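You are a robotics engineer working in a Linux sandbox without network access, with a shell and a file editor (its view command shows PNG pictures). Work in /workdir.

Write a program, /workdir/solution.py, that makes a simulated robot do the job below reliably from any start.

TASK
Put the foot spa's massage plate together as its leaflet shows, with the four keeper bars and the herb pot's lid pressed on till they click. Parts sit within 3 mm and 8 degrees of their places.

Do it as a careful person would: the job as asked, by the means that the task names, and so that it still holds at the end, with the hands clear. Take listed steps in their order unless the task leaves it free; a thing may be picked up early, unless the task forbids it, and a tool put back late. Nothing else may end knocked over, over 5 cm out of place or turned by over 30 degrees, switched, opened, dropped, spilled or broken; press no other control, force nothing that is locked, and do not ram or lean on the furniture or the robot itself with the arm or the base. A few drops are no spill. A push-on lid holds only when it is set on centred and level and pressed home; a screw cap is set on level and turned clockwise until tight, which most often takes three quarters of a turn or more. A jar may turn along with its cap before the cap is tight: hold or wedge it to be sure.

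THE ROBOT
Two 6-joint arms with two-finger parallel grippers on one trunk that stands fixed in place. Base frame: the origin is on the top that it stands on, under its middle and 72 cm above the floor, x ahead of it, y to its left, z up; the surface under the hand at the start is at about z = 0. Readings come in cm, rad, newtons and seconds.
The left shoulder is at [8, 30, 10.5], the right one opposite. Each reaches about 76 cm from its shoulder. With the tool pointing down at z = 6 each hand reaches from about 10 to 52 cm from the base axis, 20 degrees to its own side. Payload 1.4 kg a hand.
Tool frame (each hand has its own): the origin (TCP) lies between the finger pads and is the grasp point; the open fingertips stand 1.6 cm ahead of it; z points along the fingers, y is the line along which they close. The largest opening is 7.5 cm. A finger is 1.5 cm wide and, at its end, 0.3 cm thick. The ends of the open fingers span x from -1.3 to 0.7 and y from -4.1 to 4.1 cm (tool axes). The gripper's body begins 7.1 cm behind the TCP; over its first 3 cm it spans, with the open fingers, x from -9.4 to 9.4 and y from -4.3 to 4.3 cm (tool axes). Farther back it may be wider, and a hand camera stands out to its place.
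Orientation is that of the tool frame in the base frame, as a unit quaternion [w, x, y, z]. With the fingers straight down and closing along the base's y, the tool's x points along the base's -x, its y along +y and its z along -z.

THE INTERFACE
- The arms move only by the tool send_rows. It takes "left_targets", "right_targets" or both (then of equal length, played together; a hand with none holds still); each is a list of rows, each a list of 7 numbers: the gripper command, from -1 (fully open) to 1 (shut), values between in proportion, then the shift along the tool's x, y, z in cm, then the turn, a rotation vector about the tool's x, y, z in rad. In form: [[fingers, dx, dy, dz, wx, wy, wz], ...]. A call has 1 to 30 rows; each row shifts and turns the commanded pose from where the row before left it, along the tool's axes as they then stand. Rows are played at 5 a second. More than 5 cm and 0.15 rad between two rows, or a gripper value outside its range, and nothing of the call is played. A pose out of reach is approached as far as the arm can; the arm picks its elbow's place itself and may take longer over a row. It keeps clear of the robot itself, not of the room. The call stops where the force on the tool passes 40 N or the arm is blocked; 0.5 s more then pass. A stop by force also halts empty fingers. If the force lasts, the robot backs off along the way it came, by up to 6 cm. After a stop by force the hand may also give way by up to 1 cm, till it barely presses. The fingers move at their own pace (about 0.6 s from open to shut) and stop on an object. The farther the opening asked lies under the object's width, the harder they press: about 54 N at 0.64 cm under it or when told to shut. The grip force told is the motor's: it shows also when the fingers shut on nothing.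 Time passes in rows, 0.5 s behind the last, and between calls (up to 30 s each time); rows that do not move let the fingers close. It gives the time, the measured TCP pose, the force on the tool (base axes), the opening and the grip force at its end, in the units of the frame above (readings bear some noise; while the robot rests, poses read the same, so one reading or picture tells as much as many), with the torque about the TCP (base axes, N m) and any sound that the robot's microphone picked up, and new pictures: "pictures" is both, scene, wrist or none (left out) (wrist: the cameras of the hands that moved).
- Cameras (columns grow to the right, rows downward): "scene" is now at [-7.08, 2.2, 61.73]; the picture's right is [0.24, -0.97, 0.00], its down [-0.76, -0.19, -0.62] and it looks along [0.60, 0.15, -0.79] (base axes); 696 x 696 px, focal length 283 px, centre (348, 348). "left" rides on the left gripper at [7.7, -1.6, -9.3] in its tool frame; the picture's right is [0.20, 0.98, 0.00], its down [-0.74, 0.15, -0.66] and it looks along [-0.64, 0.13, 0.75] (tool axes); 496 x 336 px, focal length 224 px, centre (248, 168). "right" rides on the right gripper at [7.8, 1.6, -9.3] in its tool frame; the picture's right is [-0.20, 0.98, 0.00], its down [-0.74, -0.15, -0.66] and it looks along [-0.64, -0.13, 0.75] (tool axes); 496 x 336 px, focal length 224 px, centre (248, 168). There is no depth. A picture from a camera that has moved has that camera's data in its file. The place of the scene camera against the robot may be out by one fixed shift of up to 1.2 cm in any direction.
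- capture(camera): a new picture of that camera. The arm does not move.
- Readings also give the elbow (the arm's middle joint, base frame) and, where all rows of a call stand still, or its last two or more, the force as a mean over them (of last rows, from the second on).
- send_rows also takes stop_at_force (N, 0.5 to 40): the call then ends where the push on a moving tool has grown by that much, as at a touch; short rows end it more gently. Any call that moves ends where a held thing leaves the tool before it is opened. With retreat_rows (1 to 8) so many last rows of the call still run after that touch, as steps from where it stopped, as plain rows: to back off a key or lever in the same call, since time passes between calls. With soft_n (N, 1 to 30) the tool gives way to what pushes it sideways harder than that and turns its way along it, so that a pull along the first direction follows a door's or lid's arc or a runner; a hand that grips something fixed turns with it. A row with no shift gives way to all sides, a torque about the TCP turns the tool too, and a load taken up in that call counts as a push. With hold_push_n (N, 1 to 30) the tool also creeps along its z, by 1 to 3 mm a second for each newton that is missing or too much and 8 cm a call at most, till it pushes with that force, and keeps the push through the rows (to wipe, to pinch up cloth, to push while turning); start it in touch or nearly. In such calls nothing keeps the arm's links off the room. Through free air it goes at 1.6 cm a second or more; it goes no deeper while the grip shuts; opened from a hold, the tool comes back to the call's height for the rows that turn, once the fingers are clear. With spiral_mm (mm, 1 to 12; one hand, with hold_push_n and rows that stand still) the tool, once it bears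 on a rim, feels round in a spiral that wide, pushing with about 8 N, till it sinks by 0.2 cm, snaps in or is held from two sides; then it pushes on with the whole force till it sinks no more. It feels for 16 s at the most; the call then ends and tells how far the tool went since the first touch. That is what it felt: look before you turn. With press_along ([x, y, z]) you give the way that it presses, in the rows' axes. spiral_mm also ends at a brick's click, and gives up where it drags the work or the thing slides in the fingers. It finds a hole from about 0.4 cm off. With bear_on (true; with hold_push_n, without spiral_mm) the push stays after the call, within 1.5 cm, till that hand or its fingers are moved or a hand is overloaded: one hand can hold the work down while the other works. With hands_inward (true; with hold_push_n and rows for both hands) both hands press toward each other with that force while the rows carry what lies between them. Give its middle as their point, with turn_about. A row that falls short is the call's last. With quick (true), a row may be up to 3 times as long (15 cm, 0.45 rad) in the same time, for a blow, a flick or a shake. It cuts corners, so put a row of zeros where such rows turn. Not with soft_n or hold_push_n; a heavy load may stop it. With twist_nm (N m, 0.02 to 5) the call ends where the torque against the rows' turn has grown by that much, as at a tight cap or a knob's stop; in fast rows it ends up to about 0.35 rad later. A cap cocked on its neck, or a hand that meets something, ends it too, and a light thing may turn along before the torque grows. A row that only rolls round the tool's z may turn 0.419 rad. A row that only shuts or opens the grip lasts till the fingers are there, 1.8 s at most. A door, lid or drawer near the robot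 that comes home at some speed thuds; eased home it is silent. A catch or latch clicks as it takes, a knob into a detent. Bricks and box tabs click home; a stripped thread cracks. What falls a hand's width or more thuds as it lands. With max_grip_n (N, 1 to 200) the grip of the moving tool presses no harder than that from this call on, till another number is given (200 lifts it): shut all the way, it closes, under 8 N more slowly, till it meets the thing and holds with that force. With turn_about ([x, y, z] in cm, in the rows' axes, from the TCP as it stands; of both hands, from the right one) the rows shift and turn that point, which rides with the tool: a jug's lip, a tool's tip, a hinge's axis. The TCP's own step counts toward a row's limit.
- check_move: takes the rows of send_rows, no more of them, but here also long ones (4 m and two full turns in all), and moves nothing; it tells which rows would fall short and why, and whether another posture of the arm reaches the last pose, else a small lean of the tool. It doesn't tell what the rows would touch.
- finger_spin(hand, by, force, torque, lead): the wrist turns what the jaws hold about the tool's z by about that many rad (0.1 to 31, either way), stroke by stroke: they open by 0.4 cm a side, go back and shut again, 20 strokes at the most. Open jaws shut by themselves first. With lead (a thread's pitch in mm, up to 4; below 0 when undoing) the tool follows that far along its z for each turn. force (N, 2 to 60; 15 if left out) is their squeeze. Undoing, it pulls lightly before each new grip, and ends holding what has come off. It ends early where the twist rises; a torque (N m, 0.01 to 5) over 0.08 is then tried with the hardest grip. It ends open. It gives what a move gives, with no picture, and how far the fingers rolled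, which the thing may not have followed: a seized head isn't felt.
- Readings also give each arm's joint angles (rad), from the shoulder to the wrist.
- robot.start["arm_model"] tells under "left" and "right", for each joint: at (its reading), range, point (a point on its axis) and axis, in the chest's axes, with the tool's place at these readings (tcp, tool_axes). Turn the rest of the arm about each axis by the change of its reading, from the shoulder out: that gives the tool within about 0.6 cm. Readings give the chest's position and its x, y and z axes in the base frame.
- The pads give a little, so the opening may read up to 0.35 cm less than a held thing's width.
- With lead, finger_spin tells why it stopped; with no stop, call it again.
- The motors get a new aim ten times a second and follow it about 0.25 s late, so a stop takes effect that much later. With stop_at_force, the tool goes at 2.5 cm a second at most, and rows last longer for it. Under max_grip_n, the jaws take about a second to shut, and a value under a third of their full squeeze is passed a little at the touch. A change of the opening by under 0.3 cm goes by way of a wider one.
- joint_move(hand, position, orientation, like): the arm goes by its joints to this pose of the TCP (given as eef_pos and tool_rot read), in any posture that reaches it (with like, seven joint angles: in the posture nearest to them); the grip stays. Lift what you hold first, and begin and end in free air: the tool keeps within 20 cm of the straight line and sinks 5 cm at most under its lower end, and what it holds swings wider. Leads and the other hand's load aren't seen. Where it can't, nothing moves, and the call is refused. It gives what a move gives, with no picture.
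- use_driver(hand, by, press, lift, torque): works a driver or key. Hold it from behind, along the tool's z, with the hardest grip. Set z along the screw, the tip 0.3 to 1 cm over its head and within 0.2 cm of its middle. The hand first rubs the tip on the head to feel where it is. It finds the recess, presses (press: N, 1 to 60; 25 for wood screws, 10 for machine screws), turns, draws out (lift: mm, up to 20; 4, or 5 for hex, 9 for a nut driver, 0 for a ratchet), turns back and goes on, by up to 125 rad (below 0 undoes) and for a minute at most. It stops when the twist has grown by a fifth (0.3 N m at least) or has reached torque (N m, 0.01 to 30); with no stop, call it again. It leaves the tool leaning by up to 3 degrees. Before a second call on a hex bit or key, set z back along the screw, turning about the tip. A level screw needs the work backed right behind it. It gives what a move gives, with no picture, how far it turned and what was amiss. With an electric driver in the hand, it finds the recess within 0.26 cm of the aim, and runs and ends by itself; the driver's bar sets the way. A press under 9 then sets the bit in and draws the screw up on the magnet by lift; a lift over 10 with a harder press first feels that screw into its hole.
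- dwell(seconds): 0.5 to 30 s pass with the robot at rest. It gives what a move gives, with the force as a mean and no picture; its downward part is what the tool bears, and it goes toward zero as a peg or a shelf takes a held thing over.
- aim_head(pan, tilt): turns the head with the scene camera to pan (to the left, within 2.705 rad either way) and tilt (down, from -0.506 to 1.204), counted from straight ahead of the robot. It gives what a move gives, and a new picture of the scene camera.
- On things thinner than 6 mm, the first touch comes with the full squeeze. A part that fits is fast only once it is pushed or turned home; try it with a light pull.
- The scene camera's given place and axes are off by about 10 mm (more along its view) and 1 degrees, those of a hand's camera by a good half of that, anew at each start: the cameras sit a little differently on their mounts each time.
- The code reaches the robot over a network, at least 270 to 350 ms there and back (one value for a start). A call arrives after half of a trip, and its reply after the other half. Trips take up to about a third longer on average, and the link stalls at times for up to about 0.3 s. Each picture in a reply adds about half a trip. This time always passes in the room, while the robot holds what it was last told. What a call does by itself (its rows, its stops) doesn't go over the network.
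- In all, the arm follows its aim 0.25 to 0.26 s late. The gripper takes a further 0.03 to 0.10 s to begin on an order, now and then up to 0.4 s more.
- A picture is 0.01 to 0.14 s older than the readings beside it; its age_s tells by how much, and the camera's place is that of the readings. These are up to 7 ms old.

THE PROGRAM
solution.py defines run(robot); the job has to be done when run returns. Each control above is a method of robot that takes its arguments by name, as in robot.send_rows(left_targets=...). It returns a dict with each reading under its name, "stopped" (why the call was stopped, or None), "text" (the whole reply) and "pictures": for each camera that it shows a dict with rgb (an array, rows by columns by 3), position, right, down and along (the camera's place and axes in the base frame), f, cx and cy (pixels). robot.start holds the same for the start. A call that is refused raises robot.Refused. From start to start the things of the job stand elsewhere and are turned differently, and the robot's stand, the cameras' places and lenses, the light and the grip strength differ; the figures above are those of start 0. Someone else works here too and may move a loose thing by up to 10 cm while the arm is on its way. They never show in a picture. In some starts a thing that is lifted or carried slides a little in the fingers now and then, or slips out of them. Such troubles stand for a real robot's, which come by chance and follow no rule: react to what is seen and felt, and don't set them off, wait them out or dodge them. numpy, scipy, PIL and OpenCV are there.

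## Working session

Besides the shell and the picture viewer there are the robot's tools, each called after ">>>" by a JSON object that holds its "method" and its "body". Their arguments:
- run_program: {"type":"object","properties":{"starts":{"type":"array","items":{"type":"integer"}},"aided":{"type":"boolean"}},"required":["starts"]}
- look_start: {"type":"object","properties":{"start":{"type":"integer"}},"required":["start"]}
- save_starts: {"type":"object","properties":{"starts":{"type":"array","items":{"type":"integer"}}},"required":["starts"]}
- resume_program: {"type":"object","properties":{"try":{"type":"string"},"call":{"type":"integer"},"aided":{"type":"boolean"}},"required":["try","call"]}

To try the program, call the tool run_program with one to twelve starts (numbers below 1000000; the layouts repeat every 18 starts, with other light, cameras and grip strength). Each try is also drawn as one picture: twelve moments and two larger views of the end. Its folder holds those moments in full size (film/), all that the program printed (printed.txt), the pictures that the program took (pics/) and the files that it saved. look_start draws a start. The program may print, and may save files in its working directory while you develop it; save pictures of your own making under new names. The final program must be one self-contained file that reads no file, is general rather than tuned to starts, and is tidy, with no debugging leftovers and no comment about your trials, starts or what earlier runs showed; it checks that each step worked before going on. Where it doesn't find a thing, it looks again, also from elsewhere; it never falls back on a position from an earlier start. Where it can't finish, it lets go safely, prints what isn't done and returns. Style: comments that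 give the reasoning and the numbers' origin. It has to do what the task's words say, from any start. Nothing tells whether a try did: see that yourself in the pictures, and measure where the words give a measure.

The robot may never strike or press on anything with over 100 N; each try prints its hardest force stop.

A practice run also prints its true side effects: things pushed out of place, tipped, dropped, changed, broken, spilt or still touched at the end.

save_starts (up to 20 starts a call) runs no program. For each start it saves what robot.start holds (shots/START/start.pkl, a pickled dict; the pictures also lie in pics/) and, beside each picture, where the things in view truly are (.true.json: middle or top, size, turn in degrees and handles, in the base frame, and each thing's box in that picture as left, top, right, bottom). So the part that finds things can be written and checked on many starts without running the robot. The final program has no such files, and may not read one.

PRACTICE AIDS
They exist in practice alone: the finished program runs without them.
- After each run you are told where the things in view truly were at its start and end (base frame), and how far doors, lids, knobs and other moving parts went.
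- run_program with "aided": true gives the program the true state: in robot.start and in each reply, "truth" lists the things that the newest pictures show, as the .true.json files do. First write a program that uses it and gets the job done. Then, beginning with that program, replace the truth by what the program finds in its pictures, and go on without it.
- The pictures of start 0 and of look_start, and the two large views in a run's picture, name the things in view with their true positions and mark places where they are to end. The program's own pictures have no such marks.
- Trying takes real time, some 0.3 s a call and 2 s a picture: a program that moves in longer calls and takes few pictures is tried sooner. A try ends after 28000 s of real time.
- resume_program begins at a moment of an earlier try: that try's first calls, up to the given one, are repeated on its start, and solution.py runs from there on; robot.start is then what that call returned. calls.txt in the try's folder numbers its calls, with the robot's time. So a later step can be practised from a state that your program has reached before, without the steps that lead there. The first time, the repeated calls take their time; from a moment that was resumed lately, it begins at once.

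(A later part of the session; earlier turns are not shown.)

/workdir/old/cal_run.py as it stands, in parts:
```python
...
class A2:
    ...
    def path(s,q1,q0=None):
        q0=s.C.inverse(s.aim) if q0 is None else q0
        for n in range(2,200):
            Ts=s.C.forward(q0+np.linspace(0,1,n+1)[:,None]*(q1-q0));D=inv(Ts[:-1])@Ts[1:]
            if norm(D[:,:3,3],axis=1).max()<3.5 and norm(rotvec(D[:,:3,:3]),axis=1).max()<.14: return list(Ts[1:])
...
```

>>> {"method": "run_program", "body": {"starts": [36,37,38,39,42,43]}}

```text
start 36: the program ran to its end; ended at 1032 s after 389 calls; force stops 0; side effects: none; picture: runs/016_start36/film.png
truly, at the start (base frame, cm): ribbed brown roller middle [51.4, 33.5, 2.6], turned -90.0 degrees; ribbed brown roller middle [39.4, -11.5, 2.6], turned -90.0 degrees; knobbed orange roller middle [51.4, -11.5, 2.6], turned -90.0 degrees; knobbed orange roller middle [39.4, 33.5, 2.6], turned -90.0 degrees; fluted teal roller middle [45.4, 33.5, 2.6], turned -90.0 degrees; fluted teal roller middle [45.4, -11.5, 2.6], turned -90.0 degrees; pumice disc middle [66.7, 36.8, 1.7], turned 164.0 degrees; herb pot middle [30.5, -12.8, 2.3], turned -177.0 degrees; keeper bar middle [10.2, 6.8, 0.6], turned -171.0 degrees; keeper bar middle [23.9, 40.4, 1.3], turned 78.0 degrees; keeper bar middle [17.1, -13.1, 1.1], turned -60.0 degrees; keeper bar middle [16.0, 27.6, 0.6], turned -29.0 degrees; herb pot lid middle [25.3, 32.3, 1.7], turned 133.0 degrees; green t-shirt middle [33.9, -31.0, 2.6]; folded child's t-shirt middle [59.0, -34.0, 3.1], turned -89.0 degrees; massage work board middle [38.5, 11.0, 1.4], turned -90.0 degrees
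truly, at the end (base frame, cm): ribbed brown roller middle [40.4, 18.9, 3.3], turned 90.0 degrees; ribbed brown roller middle [40.4, 2.9, 3.3], turned -90.0 degrees; knobbed orange roller middle [45.3, 2.9, 3.3], turned -90.0 degrees; knobbed orange roller middle [45.4, 18.9, 3.3], turned 90.0 degrees; fluted teal roller middle [50.4, 18.9, 3.3], turned 90.0 degrees; fluted teal roller middle [50.4, 2.9, 3.3], turned -90.0 degrees; pumice disc middle [41.4, 11.0, 3.2], turned 151.0 degrees; herb pot middle [49.4, 10.9, 2.9], turned -142.0 degrees; keeper bar middle [45.4, 15.5, 4.5], turned -90.0 degrees; keeper bar middle [45.4, 22.5, 4.5], turned 90.0 degrees; keeper bar middle [45.4, 6.5, 4.5], turned 91.0 degrees; keeper bar middle [45.4, -0.5, 4.5], turned -90.0 degrees; herb pot lid middle [49.4, 10.9, 4.6], turned 104.0 degrees; yellow t-shirt middle [34.6, 55.4, 3.0]; green t-shirt middle [33.9, -31.0, 2.6]
truly, parts that move: flat batteries drawer slides from 0 (shut) to 90 (open) mm: 0 at the start, 0 to 0 on the way, 0 at the end
done: all parts are in place, and the bars and the lid clicked

start 37: the program ran to its end; ended at 852 s after 323 calls; force stops 0; side effects: none; picture: runs/016_start37/film.png
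truly, at the start (base frame, cm): ribbed brown roller middle [51.4, 13.5, 2.6], turned -90.0 degrees; ribbed brown roller middle [39.4, -31.5, 2.6], turned -90.0 degrees; knobbed orange roller middle [51.4, -31.5, 2.6], turned -90.0 degrees; knobbed orange roller middle [39.4, 13.5, 2.6], turned -90.0 degrees; fluted teal roller middle [45.4, 13.5, 2.6], turned -90.0 degrees; fluted teal roller middle [45.4, -31.5, 2.6], turned -90.0 degrees; pumice disc middle [12.0, 16.1, 1.7], turned -127.0 degrees; herb pot middle [16.0, -13.4, 1.4], turned 81.0 degrees; keeper bar middle [32.6, -19.7, 1.5], turned 7.0 degrees; keeper bar middle [23.5, -8.7, 1.5], turned 161.0 degrees; keeper bar middle [14.9, -25.5, 0.6], turned 11.0 degrees; keeper bar middle [27.5, 8.2, 1.5], turned -141.0 degrees; herb pot lid middle [10.4, -0.7, 0.8], turned -143.0 degrees; yellow t-shirt middle [34.6, 35.4, 3.0]; massage plate middle [45.3, -9.0, 2.8], turned -90.0 degrees; massage work board middle [38.5, -9.0, 1.4], turned -90.0 degrees
truly, at the end (base frame, cm): ribbed brown roller middle [40.4, -1.0, 3.3], turned -90.0 degrees; ribbed brown roller middle [40.3, -17.0, 3.3], turned -90.0 degrees; knobbed orange roller middle [45.3, -17.0, 3.3], turned 90.0 degrees; knobbed orange roller middle [45.3, -0.9, 3.3], turned -90.0 degrees; fluted teal roller middle [50.3, -0.9, 3.3], turned -91.0 degrees; fluted teal roller middle [50.4, -17.0, 3.3], turned -90.0 degrees; pumice disc middle [41.4, -8.9, 3.2], turned -178.0 degrees; herb pot middle [49.3, -8.9, 2.9], turned 22.0 degrees; keeper bar middle [45.3, -20.5, 4.5], turned -90.0 degrees; keeper bar middle [45.3, -13.5, 4.5], turned 90.0 degrees; keeper bar middle [45.3, 2.5, 4.5], turned -90.0 degrees; keeper bar middle [45.3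, -4.5, 4.5], turned 90.0 degrees; herb pot lid middle [49.3, -8.9, 4.6], turned 150.0 degrees; green t-shirt middle [33.9, -51.0, 2.6]; yellow t-shirt middle [34.6, 35.4, 3.0]
trouble: the keeper bar is not where it was seen
done: all parts are in place, and the bars and the lid clicked

start 38: the program ran to its end; ended at 3168 s after 1428 calls; force stops 1, the hardest at 42 N; side effects: none; picture: runs/016_start38/film.png
truly, at the start (base frame, cm): ribbed brown roller middle [51.4, 8.5, 2.6], turned -90.0 degrees; ribbed brown roller middle [39.4, -36.5, 2.6], turned -90.0 degrees; knobbed orange roller middle [51.4, -36.5, 2.6], turned -90.0 degrees; knobbed orange roller middle [39.4, 8.5, 2.6], turned -90.0 degrees; fluted teal roller middle [45.4, 8.5, 2.6], turned -90.0 degrees; fluted teal roller middle [45.4, -36.5, 2.6], turned -90.0 degrees; pumice disc middle [19.7, -10.7, 2.2], turned -98.0 degrees; herb pot middle [31.3, 2.0, 2.3], turned 117.0 degrees; keeper bar middle [31.7, -26.8, 1.5], turned -13.0 degrees; keeper bar middle [14.1, -7.7, 0.6], turned -178.0 degrees; keeper bar middle [25.5, 5.5, 1.5], turned 2.0 degrees; herb pot lid middle [15.8, -19.5, 0.8], turned 70.0 degrees; yellow t-shirt middle [34.6, 30.4, 3.0]; massage plate middle [45.3, -14.0, 2.8], turned -90.0 degrees; massage work board middle [38.5, -14.0, 1.4], turned -90.0 degrees; green t-shirt middle [33.9, -56.0, 2.6]
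truly, at the end (base frame, cm): ribbed brown roller middle [40.7, -5.7, 3.3], turned -90.0 degrees; ribbed brown roller middle [40.7, -21.8, 3.3], turned -90.0 degrees; knobbed orange roller middle [45.7, -21.7, 3.3], turned 90.0 degrees; knobbed orange roller middle [45.7, -5.7, 3.3], turned -90.0 degrees; fluted teal roller middle [50.7, -5.6, 3.3], turned -89.0 degrees; fluted teal roller middle [50.7, -21.9, 3.3], turned 90.0 degrees; pumice disc middle [19.7, -10.7, 2.1], turned -96.0 degrees; herb pot middle [31.5, 2.1, 2.3], turned 118.0 degrees; keeper bar middle [26.5, -17.8, 1.5], turned 121.0 degrees; keeper bar middle [45.7, -25.3, 4.5], turned 90.0 degrees; keeper bar middle [45.7, -18.3, 4.5], turned 89.0 degrees; keeper bar middle [41.5, -15.6, 2.4], turned -78.0 degrees; herb pot lid middle [15.8, -19.5, 0.8], turned 70.0 degrees; green t-shirt middle [33.9, -56.0, 2.6]; yellow t-shirt middle [34.6, 30.4, 3.0]
not go in; lifting it for another try
the keeper bar did not go in; lifting it for another try
the keeper bar did not go in; lifting it for another try
the keeper bar did not go in; lifting it for another try
the keeper bar did not go in; lifting it for another try
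the keeper bar did not go in; lifting it for another try
the keeper bar did not go in; lifting it for another try
the keeper bar did not go in; lifting it for another try
the keeper bar did not go in; lifting it for another try
the keeper bar did not go in; lifting it for another try
the keeper bar did not go in; lifting it for another try
the keeper bar did not go in; lifting it for another try
the keeper bar did not go in; lifting it for another try
the keeper bar did not go in; lifting it for another try
the keeper bar did not go in; lifting it for another try
trouble: the keeper bar slipped out of the fingers
the keeper bar did not go in; lifting it for another try
the keeper bar did not go in; lifting it for another try
the keeper bar did not go in; lifting it for another try
the keeper bar did not go in; lifting it for another try
the keeper bar did not go in; lifting it for another try
the keeper bar did not go in; lifting it for another try
the keeper bar did not go in; lifting it for another try
the keeper bar did not go in; lifting it for another try
the keeper bar did not go in; lifting it for another try
the keeper bar did not go in; lifting it for another try
the keeper bar did not go in; lifting it for another try
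the keeper bar did not go in; lifting it for another try
the keeper bar did not go in; lifting it for another try
the keeper bar did not go in; lifting it for another try
the keeper bar did not go in; lifting it for another try
the keeper bar did not go in; lifting it for another try
the keeper bar did not go in; lifting it for another try
the keeper bar did not go in; lifting it for another try
the keeper bar did not go in; lifting it for another try
the keeper bar did not go in; lifting it for another try
the keeper bar did not go in; lifting it for another try
the keeper bar did not go in; lifting it for another try
the keeper bar did not go in; lifting it for another try
the keeper bar did not go in; lifting it for another try
the keeper bar did not go in; lifting it for another try
the keeper bar did not go in; lifting it for another try
the keeper bar did not go in; lifting it for another try
not done: 3 x keeper bar, 1 x herb pot, 1 x pumice disc, 1 x herb pot lid

start 39: the program ran to its end; ended at 1012 s after 406 calls; force stops 0; side effects: none; picture: runs/016_start39/film.png
truly, at the start (base frame, cm): ribbed brown roller middle [51.4, 18.5, 2.6], turned -90.0 degrees; ribbed brown roller middle [39.4, -26.5, 2.6], turned -90.0 degrees; knobbed orange roller middle [51.4, -26.5, 2.6], turned -90.0 degrees; knobbed orange roller middle [39.4, 18.5, 2.6], turned -90.0 degrees; fluted teal roller middle [45.4, 18.5, 2.6], turned -90.0 degrees; fluted teal roller middle [45.4, -26.5, 2.6], turned -90.0 degrees; pumice disc middle [31.2, 10.9, 2.6], turned 73.0 degrees; herb pot middle [32.0, -23.0, 2.3], turned 165.0 degrees; keeper bar middle [23.4, -0.7, 1.5], turned 55.0 degrees; keeper bar middle [11.1, 5.2, 0.6], turned -172.0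 degrees; keeper bar middle [16.2, -22.2, 1.1], turned 93.0 degrees; keeper bar middle [25.5, 15.5, 1.5], turned 2.0 degrees; herb pot lid middle [12.1, -10.4, 0.8], turned -9.0 degrees; yellow t-shirt middle [34.6, 40.4, 3.0]; green t-shirt middle [33.9, -46.0, 2.6]; massage plate middle [45.3, -4.0, 2.8], turned -90.0 degrees
truly, at the end (base frame, cm): ribbed brown roller middle [40.4, 4.0, 3.3], turned 90.0 degrees; ribbed brown roller middle [40.4, -12.0, 3.3], turned -90.0 degrees; knobbed orange roller middle [45.3, -12.0, 3.3], turned 90.0 degrees; knobbed orange roller middle [45.4, 4.0, 3.3], turned -90.0 degrees; fluted teal roller middle [50.3, 4.0, 3.3], turned -90.0 degrees; fluted teal roller middle [50.4, -12.1, 3.3], turned -90.0 degrees; pumice disc middle [41.3, -4.0, 3.2], turned 90.0 degrees; herb pot middle [49.4, -4.1, 2.9], turned -176.0 degrees; keeper bar middle [45.4, 7.5, 4.5], turned 90.0 degrees; keeper bar middle [45.3, -15.5, 4.5], turned 90.0 degrees; keeper bar middle [45.4, 0.5, 4.5], turned 90.0 degrees; keeper bar middle [45.4, -8.5, 4.5], turned -90.0 degrees; herb pot lid middle [49.4, -4.1, 4.6], turned -178.0 degrees; yellow t-shirt middle [34.6, 40.4, 3.0]; green t-shirt middle [33.9, -46.0, 2.6]
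trouble: the brown roller slipped out of the fingers
trouble: the keeper bar slipped out of the fingers
trouble: the keeper bar slipped out of the fingers
done: all parts are in place, and the bars and the lid clicked

start 42: the program ran to its end; ended at 796 s after 321 calls; force stops 0; side effects: none; picture: runs/016_start42/film.png
truly, at the start (base frame, cm): ribbed brown roller middle [51.4, 13.5, 2.6], turned -90.0 degrees; ribbed brown roller middle [39.4, -31.5, 2.6], turned -90.0 degrees; knobbed orange roller middle [51.4, -31.5, 2.6], turned -90.0 degrees; knobbed orange roller middle [39.4, 13.5, 2.6], turned -90.0 degrees; fluted teal roller middle [45.4, 13.5, 2.6], turned -90.0 degrees; fluted teal roller middle [45.4, -31.5, 2.6], turned -90.0 degrees; pumice disc middle [19.8, -11.5, 2.2], turned 31.0 degrees; herb pot middle [30.2, -2.4, 2.3], turned -38.0 degrees; keeper bar middle [32.8, -32.2, 1.5], turned -17.0 degrees; keeper bar middle [53.3, 26.4, 0.6], turned -109.0 degrees; keeper bar middle [20.7, -28.8, 1.2], turned 167.0 degrees; keeper bar middle [29.5, 14.8, 1.5], turned -152.0 degrees; herb pot lid middle [14.6, 0.4, 0.8], turned 106.0 degrees; yellow t-shirt middle [34.6, 35.4, 3.0]; massage plate middle [45.3, -9.0, 2.8], turned -90.0 degrees; massage work board middle [38.5, -9.0, 1.4], turned -90.0 degrees
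truly, at the end (base frame, cm): ribbed brown roller middle [40.4, -0.9, 3.3], turned -90.0 degrees; ribbed brown roller middle [40.3, -17.0, 3.3], turned -90.0 degrees; knobbed orange roller middle [45.4, -17.0, 3.3], turned -90.0 degrees; knobbed orange roller middle [45.4, -0.9, 3.3], turned -90.0 degrees; fluted teal roller middle [50.4, -0.9, 3.3], turned -90.0 degrees; fluted teal roller middle [50.3, -17.0, 3.3], turned 91.0 degrees; pumice disc middle [41.3, -9.0, 3.2], turned -33.0 degrees; herb pot middle [49.4, -8.9, 2.9], turned 83.0 degrees; keeper bar middle [45.3, -20.5, 4.5], turned -90.0 degrees; keeper bar middle [45.3, -4.5, 4.5], turned -89.0 degrees; keeper bar middle [45.3, -13.5, 4.5], turned 91.0 degrees; keeper bar middle [45.3, 2.5, 4.5], turned -90.0 degrees; herb pot lid middle [49.4, -8.9, 4.6], turned 46.0 degrees; green t-shirt middle [33.9, -51.0, 2.6]; yellow t-shirt middle [34.6, 35.4, 3.0]; folded child's t-shirt middle [59.0, -54.0, 3.1], turned -89.0 degrees
done: all parts are in place, and the bars and the lid clicked

start 43: the program ran to its end; ended at 802 s after 325 calls; force stops 0; side effects: none; picture: runs/016_start43/film.png
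truly, at the start (base frame, cm): ribbed brown roller middle [51.4, 3.5, 2.6], turned -90.0 degrees; ribbed brown roller middle [39.4, -41.5, 2.6], turned -90.0 degrees; knobbed orange roller middle [51.4, -41.5, 2.6], turned -90.0 degrees; knobbed orange roller middle [39.4, 3.5, 2.6], turned -90.0 degrees; fluted teal roller middle [45.4, 3.5, 2.6], turned -90.0 degrees; fluted teal roller middle [45.4, -41.5, 2.6], turned -90.0 degrees; pumice disc middle [23.5, -29.3, 2.6], turned 127.0 degrees; herb pot middle [31.2, -20.0, 2.3], turned 113.0 degrees; keeper bar middle [17.6, -13.4, 1.1], turned 84.0 degrees; keeper bar middle [28.0, 2.5, 1.5], turned 139.0 degrees; keeper bar middle [13.4, -0.9, 0.6], turned -156.0 degrees; herb pot lid middle [14.9, -20.9, 0.8], turned -127.0 degrees; yellow t-shirt middle [34.6, 25.4, 3.0]; massage plate middle [45.3, -19.0, 2.8], turned -90.0 degrees; massage work board middle [38.5, -19.0, 1.4], turned -90.0 degrees; massage leaflet middle [67.0, -19.0, 13.3], turned -90.0 degrees
truly, at the end (base frame, cm): ribbed brown roller middle [40.3, -11.0, 3.3], turned -90.0 degrees; ribbed brown roller middle [40.4, -27.1, 3.3], turned 90.0 degrees; knobbed orange roller middle [45.3, -27.0, 3.3], turned 91.0 degrees; knobbed orange roller middle [45.4, -11.0, 3.3], turned -90.0 degrees; fluted teal roller middle [50.3, -11.0, 3.3], turned -89.0 degrees; fluted teal roller middle [50.4, -27.0, 3.3], turned 90.0 degrees; pumice disc middle [41.3, -19.0, 3.2], turned -99.0 degrees; herb pot middle [49.3, -19.1, 2.9], turned -80.0 degrees; keeper bar middle [45.3, -30.5, 4.5], turned 91.0 degrees; keeper bar middle [45.3, -14.5, 4.5], turned 90.0 degrees; keeper bar middle [45.3, -23.5, 4.5], turned -90.0 degrees; keeper bar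 middle [45.3, -7.5, 4.5], turned 90.0 degrees; herb pot lid middle [49.3, -19.1, 4.6], turned -1.0 degrees; green t-shirt middle [33.9, -61.0, 2.6]; yellow t-shirt middle [34.6, 25.4, 3.0]; massage work board middle [38.5, -19.0, 1.4], turned -90.0 degrees
the keeper bar did not go in; lifting it for another try
done: all parts are in place, and the bars and the lid clicked
```

```bash
cd /workdir; cmp sol.py solution.py && echo same; uniq -c runs/016_start38/printed.txt | cut -c1-150 | head -30; ls runs/016_start38; ls runs/016_start38/pics | grep -c png; grep -v "send_rows$" runs/016_start38/calls.txt | grep -v check_move | head -20 | cut -c1-150
```

```text
same
     22 the keeper bar did not go in; lifting it for another try
      1 trouble: stopped in row 3 (right hand): the force on the tool passed its limit at 42 N (the readings are from after the stop); the commanded p
     18 the keeper bar did not go in; lifting it for another try
      1 trouble: the keeper bar slipped out of the fingers
     27 the keeper bar did not go in; lifting it for another try
      1 not done: 3 x keeper bar, 1 x herb pot, 1 x pumice disc, 1 x herb pot lid
calls.txt
film
film.png
pics
printed.txt
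solution.py
231
2 7.2 s aim_head
3 8.8 s capture
651 1489.5 s capture
970 2178.0 s capture
```

View /workdir/runs/016_start38/film.png

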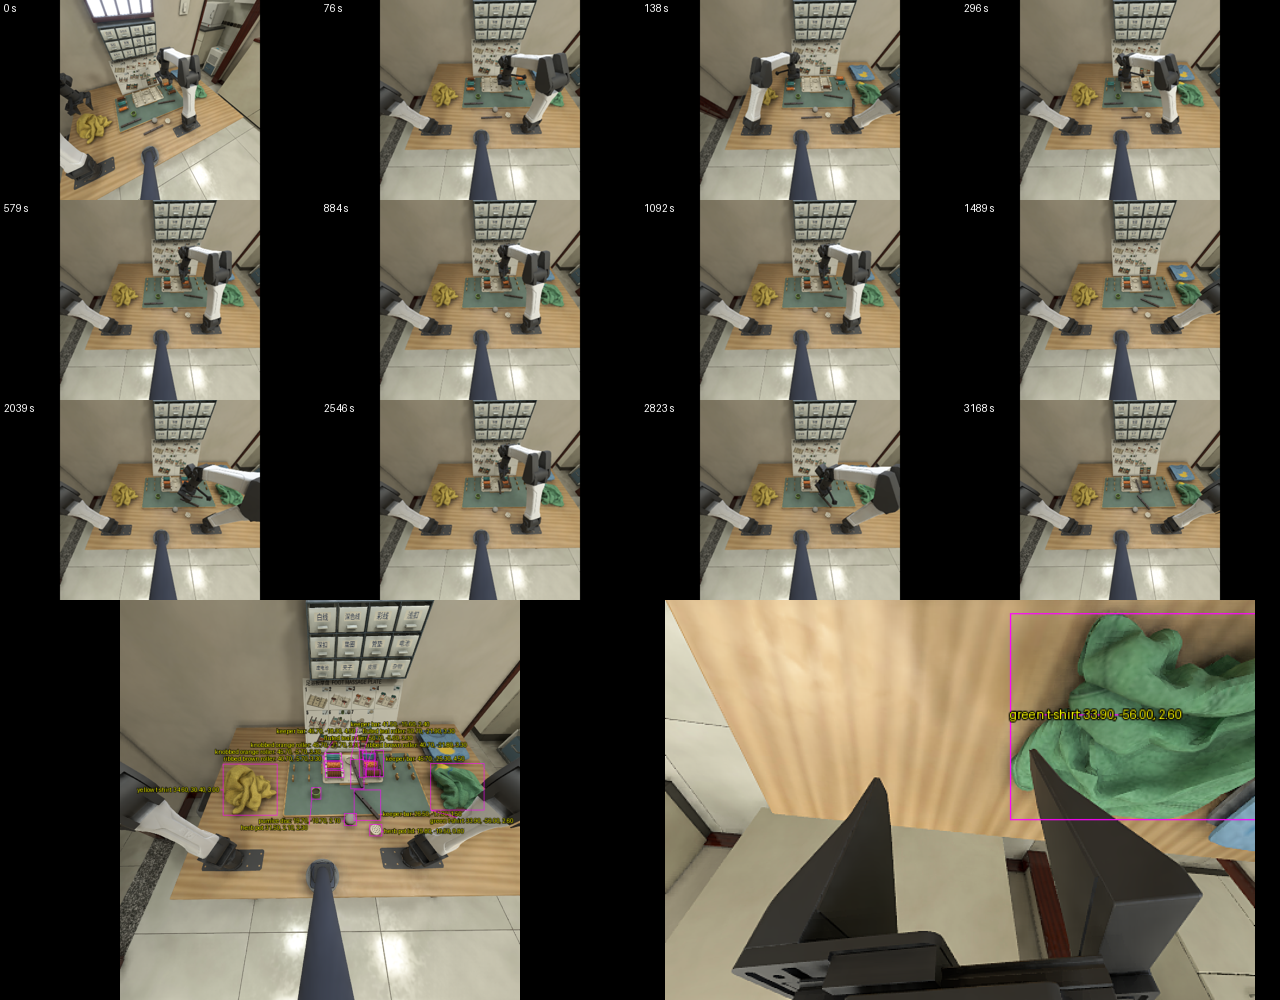

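```bash
cd /workdir; ls runs/016_start38/pics | grep png | sed 's/.png//' | sed -n 34,75p | tr '\n' ' '; ls runs/016_start38/pics | grep png | sed 's/.png//' | tail -5| tr '\n' ' '; cat runs/016_start38/pics/$(ls runs/016_start38/pics | grep json | sed -n 50p) | head -c 500; echo; sed -n 150,156p runs/016_start38/calls.txt; cat > pv.py <<'E'
"""pv.py run name cols scale first last [step]: raw pictures by index in time order"""
import sys,glob,os,cv2,numpy as np
run,name,cols,s=sys.argv[1],sys.argv[2],int(sys.argv[3]),float(sys.argv[4]);a,b=int(sys.argv[5]),int(sys.argv[6]);st=int(sys.argv[7]) if len(sys.argv)>7 else 1
fs=sorted(glob.glob(f'runs/{run}/pics/*.png'),key=lambda f:int(os.path.basename(f).split('_')[0]));fs=[f for f in fs if a<=int(os.path.basename(f).split('_')[0])<=b][::st];ims=[]
for f in fs:
    im=cv2.imread(f);im=im[150:486,100:596] if 'scene' in f else im[::-1,::-1];im=cv2.resize(im,None,fx=s,fy=s,interpolation=cv2.INTER_AREA if s<1 else cv2.INTER_CUBIC)
    cv2.putText(im,os.path.basename(f)[:-4],(2,12),0,.45,(0,255,255),1);ims.append(im)
while len(ims)%cols: ims.append(ims[0]*0)
cv2.imwrite(f'v/{name}.png',np.vstack([np.hstack(ims[i:i+cols]) for i in range(0,len(ims),cols)]))
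E
```

```text
1073_right 1082_right 1091_right 1099_right 1103_right 110_right 1110_right 1112_right 1121_right 1124_right 1133_right 1141_right 1152_right 1154_right 1163_right 1166_right 1175_right 1178_right 1187_right 118_right 1196_right 1204_right 1209_right 1215_right 1218_right 121_right 1226_right 1229_right 1238_right 1247_right 1255_right 1258_right 1267_right 1272_right 1280_right 1283_right 1292_right 1301_right 1310_right 1313_right 1321_right 1324_right 969_right 978_right 983_right 990_right 993_right {"position": [38.46, -16.67, 15.63], "right": [0.2132, 0.9769, -0.0159], "down": [0.6055, -0.1194, 0.7868], "along": [0.7667, -0.1774, -0.617], "f": 223.8, "cx": 248.0, "cy": 168.0, "age_s": 0.021}
150 413.7 s send_rows
151 415.8 s send_rows
152 417.0 s send_rows
153 418.6 s send_rows
154 421.2 s send_rows
155 428.6 s send_rows
156 429.0 s check_move
```

```bash
cd /workdir; ls runs/016_start38/pics | grep png | sed 's/.png//' | sort -n | sed -n 30,70p | tr '\n' ' '; python3 pv.py 016_start38 a 4 0.8 160 262
```

```text
155_right 158_right 168_right 174_left 184_left 195_right 204_right 208_right 216_right 219_right 228_right 231_right 244_right 253_right 256_right 271_right 274_right 283_right 288_right 293_right 298_right 306_right 311_right 317_right 325_right 334_right 338_right 346_right 349_right 359_right 362_right 368_right 378_right 386_right 390_right 399_right 403_right 412_right 417_right 426_right 435_right 
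```

View /workdir/v/a.png

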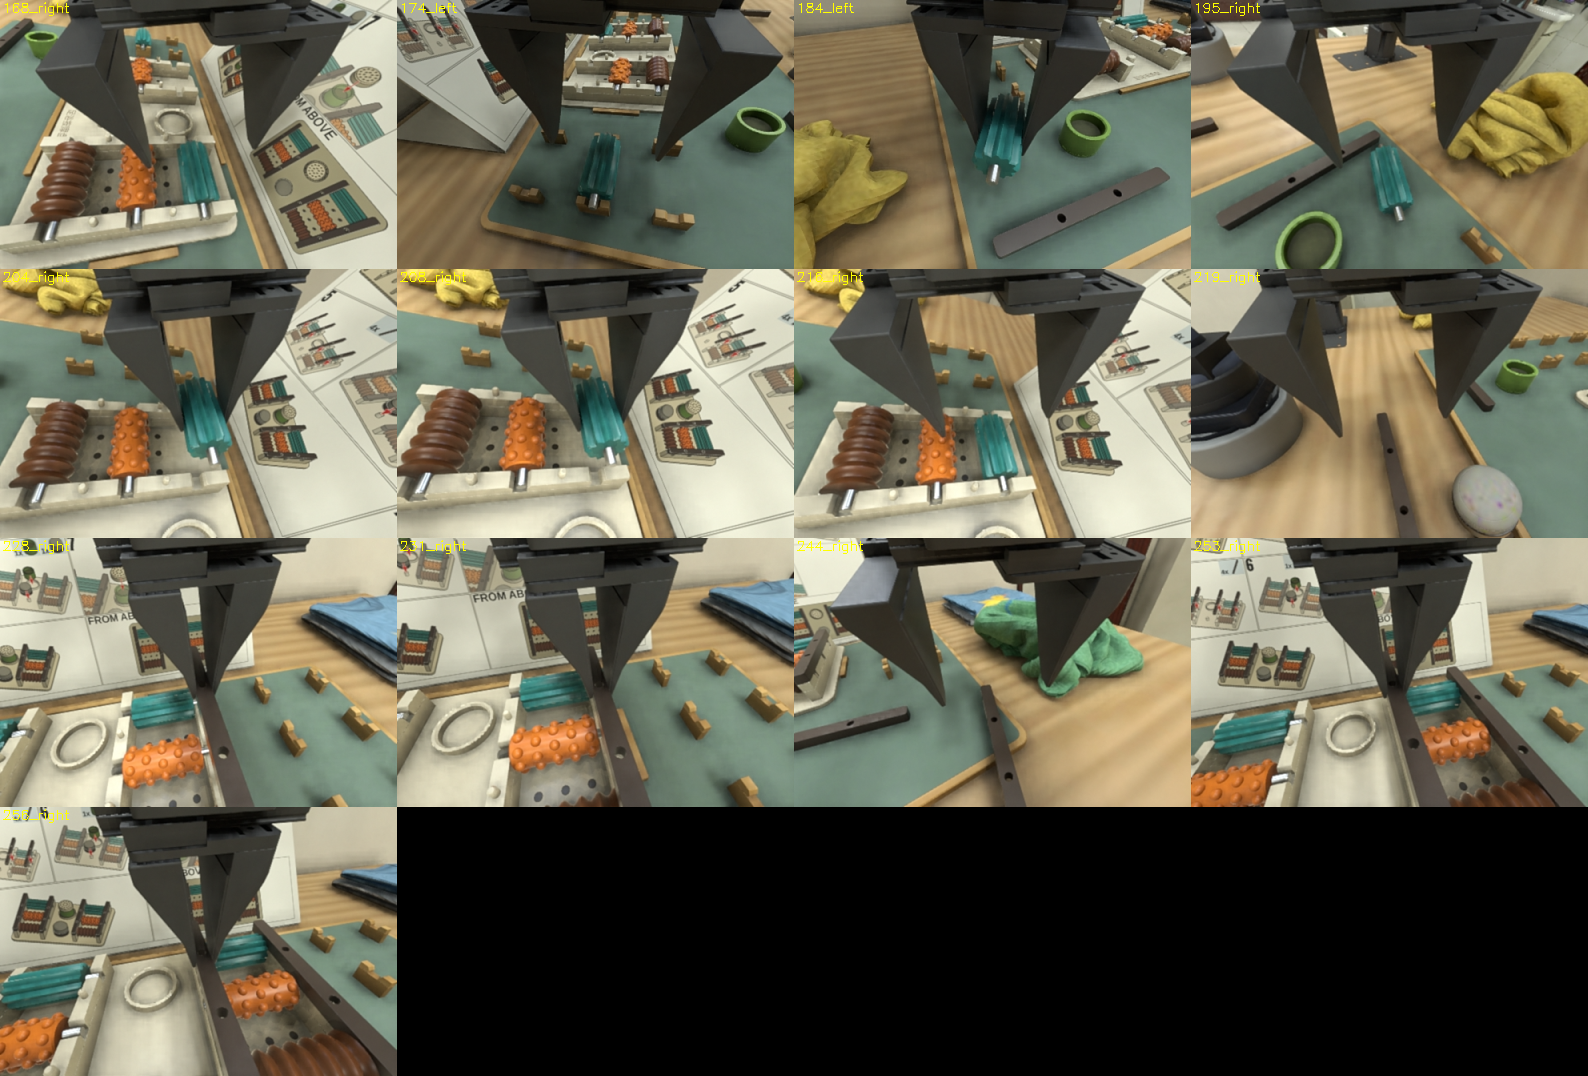

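```bash
cd /workdir; wc -l src/*; cat src/j_bench.py
```

```text
      0 src/__pycache__
     70 src/a_geo.py
    316 src/b_fit.py
    183 src/c_shapes.py
     77 src/d_chain.py
     55 src/e_body.py
    158 src/f_room.py
    201 src/g_arm.py
     54 src/h_plan.py
      8 src/head.txt
    106 src/i_survey.py
    312 src/j_bench.py
    524 src/k_job.py
   2064 total
from i_survey import *
# --------------------------------------------------------------------------------------
# The bench: where everything is known to be, and how pictures tell that.
# --------------------------------------------------------------------------------------


class Part:
    def __init__(self, kind, T):
        self.kind, self.T = kind, T
        self.upright = True              # a bar may lie on its side or on its back; T leaves that out
        self.on_back = False             # known from a try, whatever its holes look like


class Seat:
    def __init__(self, kind, T):
        self.kind, self.T, self.filled = kind, T, False
        self.balks = False               # a part has lain in it that would not click


def level_pose(kind, place, yaw):
    """A part at rest, with its long side along that yaw."""
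    return yawed(place, yaw + kind.lies * np.pi / 2) @ pose(R=kind.rest)


def screen_of(blocks):
    screen = Shape()
    for T, (a, b, r, h) in blocks:
        screen.solid(apply(T, list(itertools.product((-a - r, a + r), (-b - r, b + r), (-h, h)))))
    return screen


def in_sight(view, screen, points, margin=0.8):
    """Which points the picture shows past the screen, and steeply enough to tell where they are."""
    view = copy.copy(view)
    view.screens = view.screens + [(screen, inv(view.T), margin)]
    return view.shows(Shape(), inv(view.T), points) & (unit(view.T[:3, 3] - points)[:, 2] > np.cos(63 * DEG))


class Bench:
    def __init__(self, plate):
        self.plate = plate               # all sightings are referred to this pose
        self.seats = [Seat(kind, plate @ pose(p, kind.rest)) for kind, places in STEPS.items() for p in places]
        self.loose = []
        self.ground, self.clutter = moved(plate, GROUND), moved(plate, CLUTTER)
        self.misses = []                 # (kind, place) where a close look found no such part

    def things(self, but=None):
        """The parts as blocks."""
        return [(thing.T, thing.kind.size) for thing in self.loose + self.filled() if thing is not but]

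    def blocks(self, but=None):
        return moved(self.plate, FIXTURES + LEAFLET) + ROBOT + self.things(but)

    def filled(self):
        return [seat for seat in self.seats if seat.filled]

    def free(self, kind):
        return [seat for seat in self.seats if seat.kind is kind and not seat.filled]

    def missing(self, kind):
        return len(self.free(kind)) - sum(part.kind is kind for part in self.loose)

    def forget(self, part):
        """The part is not where it was thought to be."""
        self.misses.append((part.kind, part.T[:3, 3]))
        self.loose.remove(part)

    def outside(self, points):
        """How far outside the board these points lie."""
        return off_board(*apply(inv(self.plate), points).T[:2])

    def rested(self, kind, T):
        """T raised or lowered till the part just touches the board or the table."""
        points = apply(T, kind.balls[:, :3])
        return shifted(T, EZ * (np.where(self.outside(points) < 0, MAT, 0) - points[:, 2]).max())

    def settled(self, T):
        """A bar at T's place and yaw, leaning on the board's edge as far as brings its middle lowest."""
        leans = yawed(T[:3, 3], yaw_of(T)) @ turns(1, np.arange(-8, 8.1, 0.5) * DEG)[:, None] @ turns(0, np.arange(-30, 31, 3) * DEG)
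        leans = leans.reshape(-1, 4, 4)
        underside = np.array(list(itertools.product(np.linspace(-7.4, 7.4, 38), np.linspace(-0.6, 0.6, 7), [-BAR.height], [1])))
        points = (underside @ leans.transpose(0, 2, 1))[..., :3]
        rise = (np.where(self.outside(points).T < 0, MAT, 0) - points[..., 2]).max(axis=1)
        return shifted(leans[rise.argmin()], EZ * rise.min())

    def is_beside(self, part):
        """Whether it is a bar that lies on the table, close to the board."""
        return part.kind is BAR and part.T[2, 3] < MAT and 0 < self.outside(part.T[:3, 3]) < 2.5

    # ---- From afar.

    def spot(self, view, white, blocks, least=0.27):
        """Adds those of the parts not yet accounted for that the picture shows.

        Parts in the open score 0.4 to 0.9, the edges of other things up to about 0.25, and up to
        0.1 for the rollers' vivid colours.
        """
        tint = tints(from_above(view, 1.6), white)           # 1.6: the height of most parts' middles
        x, y, _ = np.moveaxis(apply(inv(self.plate), TABLE), -1, 0)
        on_plate = (np.abs(x - 0.5) < 10) & (np.abs(y) < 14.5)
        plain = tint["mat"] + tint["wood"] + on_plate * (tint["white"] + tint["grey"])
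        tint["white"], tint["grey"] = tint["white"] * ~on_plate, tint["grey"] * ~on_plate
        eye, coarse = view.T[:3, 3], TABLE[2::4, 2::4] + EZ * 1.6
        for kind, looks in LOOKS.items():
            if self.missing(kind) > 0:
                screen = screen_of(moved(self.plate, LEAFLET) + self.things() + blocks)
                seen = in_sight(view, screen, coarse.reshape(-1, 3)).reshape(coarse.shape[:2])
                seen = (np.kron(seen, np.ones((4, 4))) > 0) & (x < TABLE_END)
                found = blobs(seen * sum(weight * tint[colour] for colour, weight in looks.items()),
                              np.where(seen, plain, 0.6), kind, self.missing(kind) + 2)
                ranked = []
                for score, place, yaw in found:
                    height = self.rested(kind, level_pose(kind, place, yaw))[2, 3]
                    place = eye + (place + EZ * 1.6 - eye) * (eye[2] - height) / (eye[2] - 1.6)
                    score -= 0.17 * sum(k is kind and norm(p - place) < 2.5 for k, p in self.misses)
                    ranked.append((score, Part(kind, level_pose(kind, place, yaw))))
                ranked.sort(key=lambda pair: -pair[0])
                self.loose += [part for score, part in ranked[:self.missing(kind)] if score > least - 0.12 * kind.lies]

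    # ---- From close by, with a hand's camera.

    def look(self, arm):
        """A picture whose camera pose is corrected by the plate, where enough of that shows."""
        view = arm.look()
        hand = view.screens
        model, covers = copy.deepcopy(PLATE), [(arm.load.kind, arm.tool @ arm.hold)] if arm.load else []
        for seat in self.filled():
            if seat.kind is BAR:         # a bar that has clicked sits exactly, and stands in for its wall
                model.add(BAR.shape, inv(self.plate) @ seat.T)
            else:
                covers.append((seat.kind, seat.T))
        view.screens = hand + [(kind.shape, inv(view.T) @ T, 0.25) for kind, T in covers]
        view.fixed = self.fix(arm, view, model)
        if view.fixed and arm.white is None:
            arm.white = white_of(view, self.plate)
        view.screens = hand
        return view

    def fix(self, arm, view, model):
        """Learns the tool's true pose from the plate in the picture; tells whether that worked."""
        tool, doubt = arm.tool, arm.body.doubt(arm.q)
        lever = np.eye(6)                # from a twist of the plate to the same twist at the tool
        lever[:3, 3:] = np.cross(np.eye(3), self.plate[:3, 3] - tool[:3, 3])
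        prior = lever.T @ inv(9 * doubt) @ lever
        unsure = np.sqrt(np.trace(doubt[3:, 3:])) > 1.5 * DEG
        fit = refine(view, model, self.plate, self.plate, prior, (8, 5, 3, 2, 2))
        if unsure or fit.share < 0.7 and fit.count > 100:
            guesses = [view.T @ pose(EZ * depth, rot(EZ * roll * DEG)) @ inv(view.T) @ self.plate
                       for depth in (-1.5, 0, 1.5) for roll in ((-6, -3, 0, 3, 6) if unsure else (0,))]
            fit = max(fit, locate(view, model, self.plate, prior, guesses, 60 if unsure else 20, 6),
                      key=lambda fit: fit.share)
        # Right fits bear out 70 to 95 % of the samples, wrong ones about half.
        if fit.share < 0.65 or fit.count < (200 if unsure else 80):
            return False
        true = self.plate @ inv(fit.T) @ tool
        arm.residual = arm.body.learn(arm.q, true, lever @ inv(fit.information) @ lever.T)
        view.T = arm.tool @ arm.mount
        return True

    def ways_to_lie(self, kind, T):
        """Groups of (pose, doubt of its height, doubt of its tilt) for a part near T, the likeliest first."""
        along = T[:3, 2 if kind.lies else 0]
        level = self.rested(kind, level_pose(kind, T[:3, 3], np.arctan2(along[1], along[0])))
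        along = level[:3, 2 if kind.lies else 0]
        across = np.cross(EZ, along)

        def leaned(axis, tilt):
            return nudged(level, np.r_[0, 0, 0, axis * tilt * DEG])

        x, y, _ = apply(inv(self.plate) @ level, kind.balls[:, :3]).T
        outside = off_board(x, y)
        if outside.min() < 0.7 and outside.max() > -0.7:     # a part across the board's edge may lean
            edge = np.argmax([x.mean() - BOARD_X[1], BOARD_X[0] - x.mean(), y.mean() - BOARD_Y[1], BOARD_Y[0] - y.mean()])
            down = self.plate[:3, :3] @ (EX, -EX, EY, -EY)[edge]
            if kind is BAR:
                leans = [leaned(across * np.sign(along @ down) * pitch - along * np.sign(across @ down) * roll, 1)
                         for pitch, roll in ((4, 0), (7, 0), (4, 12), (3, 24))]
            else:
                leans = [leaned(np.cross(EZ, down), tilt) for tilt in (15, 24, 33)]
            yield [(level, 0.5, 1)] + [(self.rested(kind, lean), 0.5, 8) for lean in leans]
        else:
            yield [(level, 0.25, 1)]
        if (beyond(np.abs(x) - 8.5, np.abs(y) - 26.5) < 0).any():     # fallen on the plate or the cradles
            axes = (across,) if kind.lies or kind is BAR else (across, along)
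            leans = [level] + [leaned(axis, tilt * (10 if kind is BAR else 22)) for axis in axes for tilt in (-1, 1)]
            yield [(T, 0.3, 4)] + [(shifted(lean, EZ * rise), 1, 12) for lean in leans for rise in (0.7, 2, 3.3)]
        if kind in (POT, PUMICE):                                     # fallen on its side
            yield [(self.rested(kind, level @ turns(2, yaw * DEG) @ turns(0, np.pi / 2)), 0.3, 3) for yaw in range(0, 360, 20)]

    def fit_near(self, view, kind, shape, near):
        """The best fit of a part near that pose, and whether it lies on the ground."""
        # The survey tells a bar's yaw to 3 degrees, a roller's to 12; the lid's holes repeat every 60.
        yaws = range(-30, 30, 10) if kind is LID else (-12, -6, 0, 6, 12) if kind.lies else (0,) if kind.round else (-4, 0, 4)
        fit, on_ground = None, True
        for group in self.ways_to_lie(kind, near):
            fits = [locate(view, shape, T, spread([1.5, 1.5, height], [tilt, tilt, 40]),
                           [nudged(T, np.r_[0, 0, 0, T[:3, 2] * yaw * DEG if kind is LID else EZ * yaw * DEG]) for yaw in yaws],
                           32, 3) for T, height, tilt in group]
            best = max(fits, key=lambda fit: fit.merit)
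            # With more freedom an outline always fits a little better, so a clear gain is asked for.
            if fit is None or best.merit > fit.merit + 0.2 and best.share > fit.share + 0.15:
                fit, on_ground = best, fit is None
            if fit.is_sure:
                break
        if kind is BAR and on_ground:    # so thin a thing shows its distance poorly; how it must rest tells more
            rest = self.settled(fit.T)
            eye = view.T[:3, 3]
            rest = self.settled(shifted(fit.T, (fit.T[:3, 3] - eye) * (rest[2, 3] - fit.T[2, 3]) / (fit.T[2, 3] - eye[2])))
            tight = refine(view, shape, rest, rest, spread([1, 1, 0.03 if view.fixed else 0.08], [1, 0.3, 9], rest[:3, :3]))
            if tight.share > min(fit.share - 0.07, 0.66):
                fit = tight
        return fit, on_ground

    def sight(self, arm, part, view):
        """Fits a loose part near where it is expected; tells whether it is there."""
        kind = part.kind
        view.screens += [(shape, inv(view.T) @ self.plate, 0.05) for shape in (CRADLES, PLATE)]
        fit, on_ground = self.fit_near(view, kind, kind.shape, part.T)
        # A bar may show no holes, have swung as it rolled, or have been seen only in part.
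        for along, yaw in ((0, 0), (-4, 0), (4, 0), (0, -12), (0, 12)):
            for shape in (BAR_ON_SIDE, BAR.shape)[:2 if along or yaw else 1]:
                if kind is BAR and not fit.is_sure:
                    other = self.fit_near(view, kind, shape, part.T @ yawed(EX * along, yaw * DEG))
                    if other[0].merit > fit.merit + 0.1:
                        fit, on_ground = other
        if fit.count < 30 or fit.share < 0.6 + 0.4 * self.ground_share(view, arm.white, kind, fit.T):
            return False
        # What a part on the ground seems to lack or exceed in height is the arm's error.
        drop = self.rested(kind, fit.T)[2, 3] - fit.T[2, 3]
        drop *= on_ground and abs(drop) < 0.5 and kind.round and not kind.lies and not view.fixed
        part.T = shifted(fit.T, EZ * drop)
        arm.residual[2] += drop
        part.upright = kind is not BAR or self.shows_top(view, fit.T) and not part.on_back
        return True

    @staticmethod
    def ground_share(view, white, kind, T):
        """How much mat, wood or cloth shows where the part would be; their rims and folds can fit an outline."""
        points = apply(inv(view.T) @ T, 0.6 * kind.balls[:, :3])
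        points = points[view.shows(Shape(), np.eye(4), points)]
        if not len(points):
            return 1
        tint = tints(sample(view.rgb, view.pixels(points))[:, None].clip(0), white)
        return sum(tint[name] for name in tint if name in ("mat", "wood") or "cloth" in name).mean()

    @staticmethod
    def shows_top(view, T):
        """Whether the face that a bar turns up has holes, and not the countersunk ones of its back."""
        M, holes = inv(view.T) @ T, BAR.shape.spots[:, :3]
        holes = holes[view.shows(BAR.shape, M, holes)]
        if not len(holes):
            return True
        points = apply(M, holes)
        found, depth = find_spots(view.rgb, view.pixels(points), 0.85 * view.f * 0.28 / points[:, 2], 2)
        # A plain hole's rim has a radius of 0.28, a countersunk one's of 0.39.
        angles = np.arange(24) * np.pi / 12
        rings = np.multiply.outer((0.24, 0.32, 0.36, 0.44), np.c_[np.cos(angles), np.sin(angles), 0 * angles])
        for hole, shift in zip(holes[depth > 0.12], (found - view.pixels(points))[depth > 0.12]):
            log = np.log(sample(view.rgb, view.pixels(apply(M, hole + rings)) + shift).mean(axis=2) + 10)
            if np.abs(log[3] - log[2]).mean() > 0.75 * np.abs(log[1] - log[0]).mean():
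                return False
        return depth.max() > 0.07

    @staticmethod
    def find_in_hand(arm, view, first_hold):
        """Updates the held part's pose in the hand, where it may have slid or swung; tells if it was seen."""
        tool, shape = arm.tool, arm.load.kind.shape
        expected, axes = tool @ arm.hold, tool[:3, :3]
        fit = locate(view, shape, expected, spread([0.2, 0.06, 0.15], [2, 3, 2], axes), [expected], 6, 2)
        if fit.share < 0.9:
            pinch = pose(EZ * 1.2)
            guesses = [tool @ pinch @ pose(EZ * depth, rot(EY * pitch * DEG)) @ inv(pinch) @ first_hold
                       for depth in (-0.4, 0.2, 0.8) for pitch in range(-32, 33, 8)]
            wide = locate(view, shape, tool @ first_hold, spread([1, 0.06, 0.6], [2, 20, 2], axes), guesses, 25, 8)
            if wide.merit > fit.merit + 0.2:
                fit = wide
        if fit.share > 0.5:
            arm.hold = inv(tool) @ fit.T
        return fit.share > 0.5

    @staticmethod
    def is_on(seat, T):
        """Within the task's 3 mm and 8 degrees; one camera tells depth, here mostly height, less well."""
        miss = twist_between(seat.kind.like(seat.T, T), T)
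        turn = np.cross(miss[3:], T[:3, 0]) if seat.kind is BAR else miss[3:]
        return norm(miss[:3] * [1, 1, 0.7]) < 0.3 and norm(turn) < 5.5 * DEG

    def shows_seated(self, view, seat, T):
        """Whether the picture shows a part in the seat, turned about as T is."""
        T = seat.kind.like(seat.T, T)
        view.screens.append((PLATE, inv(view.T) @ self.plate, 0))
        fit = locate(view, seat.kind.shape, T, spread(0.4, 5), [T], 8, 2)
        return fit.share > 0.6 and self.is_on(seat, fit.T)

    # ---- Free places.

    def stages(self, part):
        """Poses on the free mat before the plate in which to put a part down for a better grip."""
        kind = part.kind
        return self.free_places(part, (-19, -17, -14.5), range(0, 360 if kind is BAR else 180 if kind.lies else 1, 30))

    def brinks(self, part):
        """Poses in which a bar stands tipped on the mat with one end out over the board's near edge."""
        level = self.free_places(part, [BOARD_X[0] + 3.2], (-20, 0, 20, 160, 180, 200))
        return np.array([self.rested(BAR, T @ turns(0, tip)) for T in level for tip in (-ROLL, ROLL)])

    def free_places(self, part, xs, yaws):
        kind = part.kind
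        poses = np.array([self.plate @ level_pose(kind, (x, y, kind.height), yaw * DEG)
                          for x in xs for y in range(-24, 25, 4) for yaw in yaws])
        gap = clearance(poses, kind.balls, self.blocks(part) + self.ground[2:])
        return poses[gap >= min(1.2, gap.max())]wc: src/__pycache__: Is a directory
```

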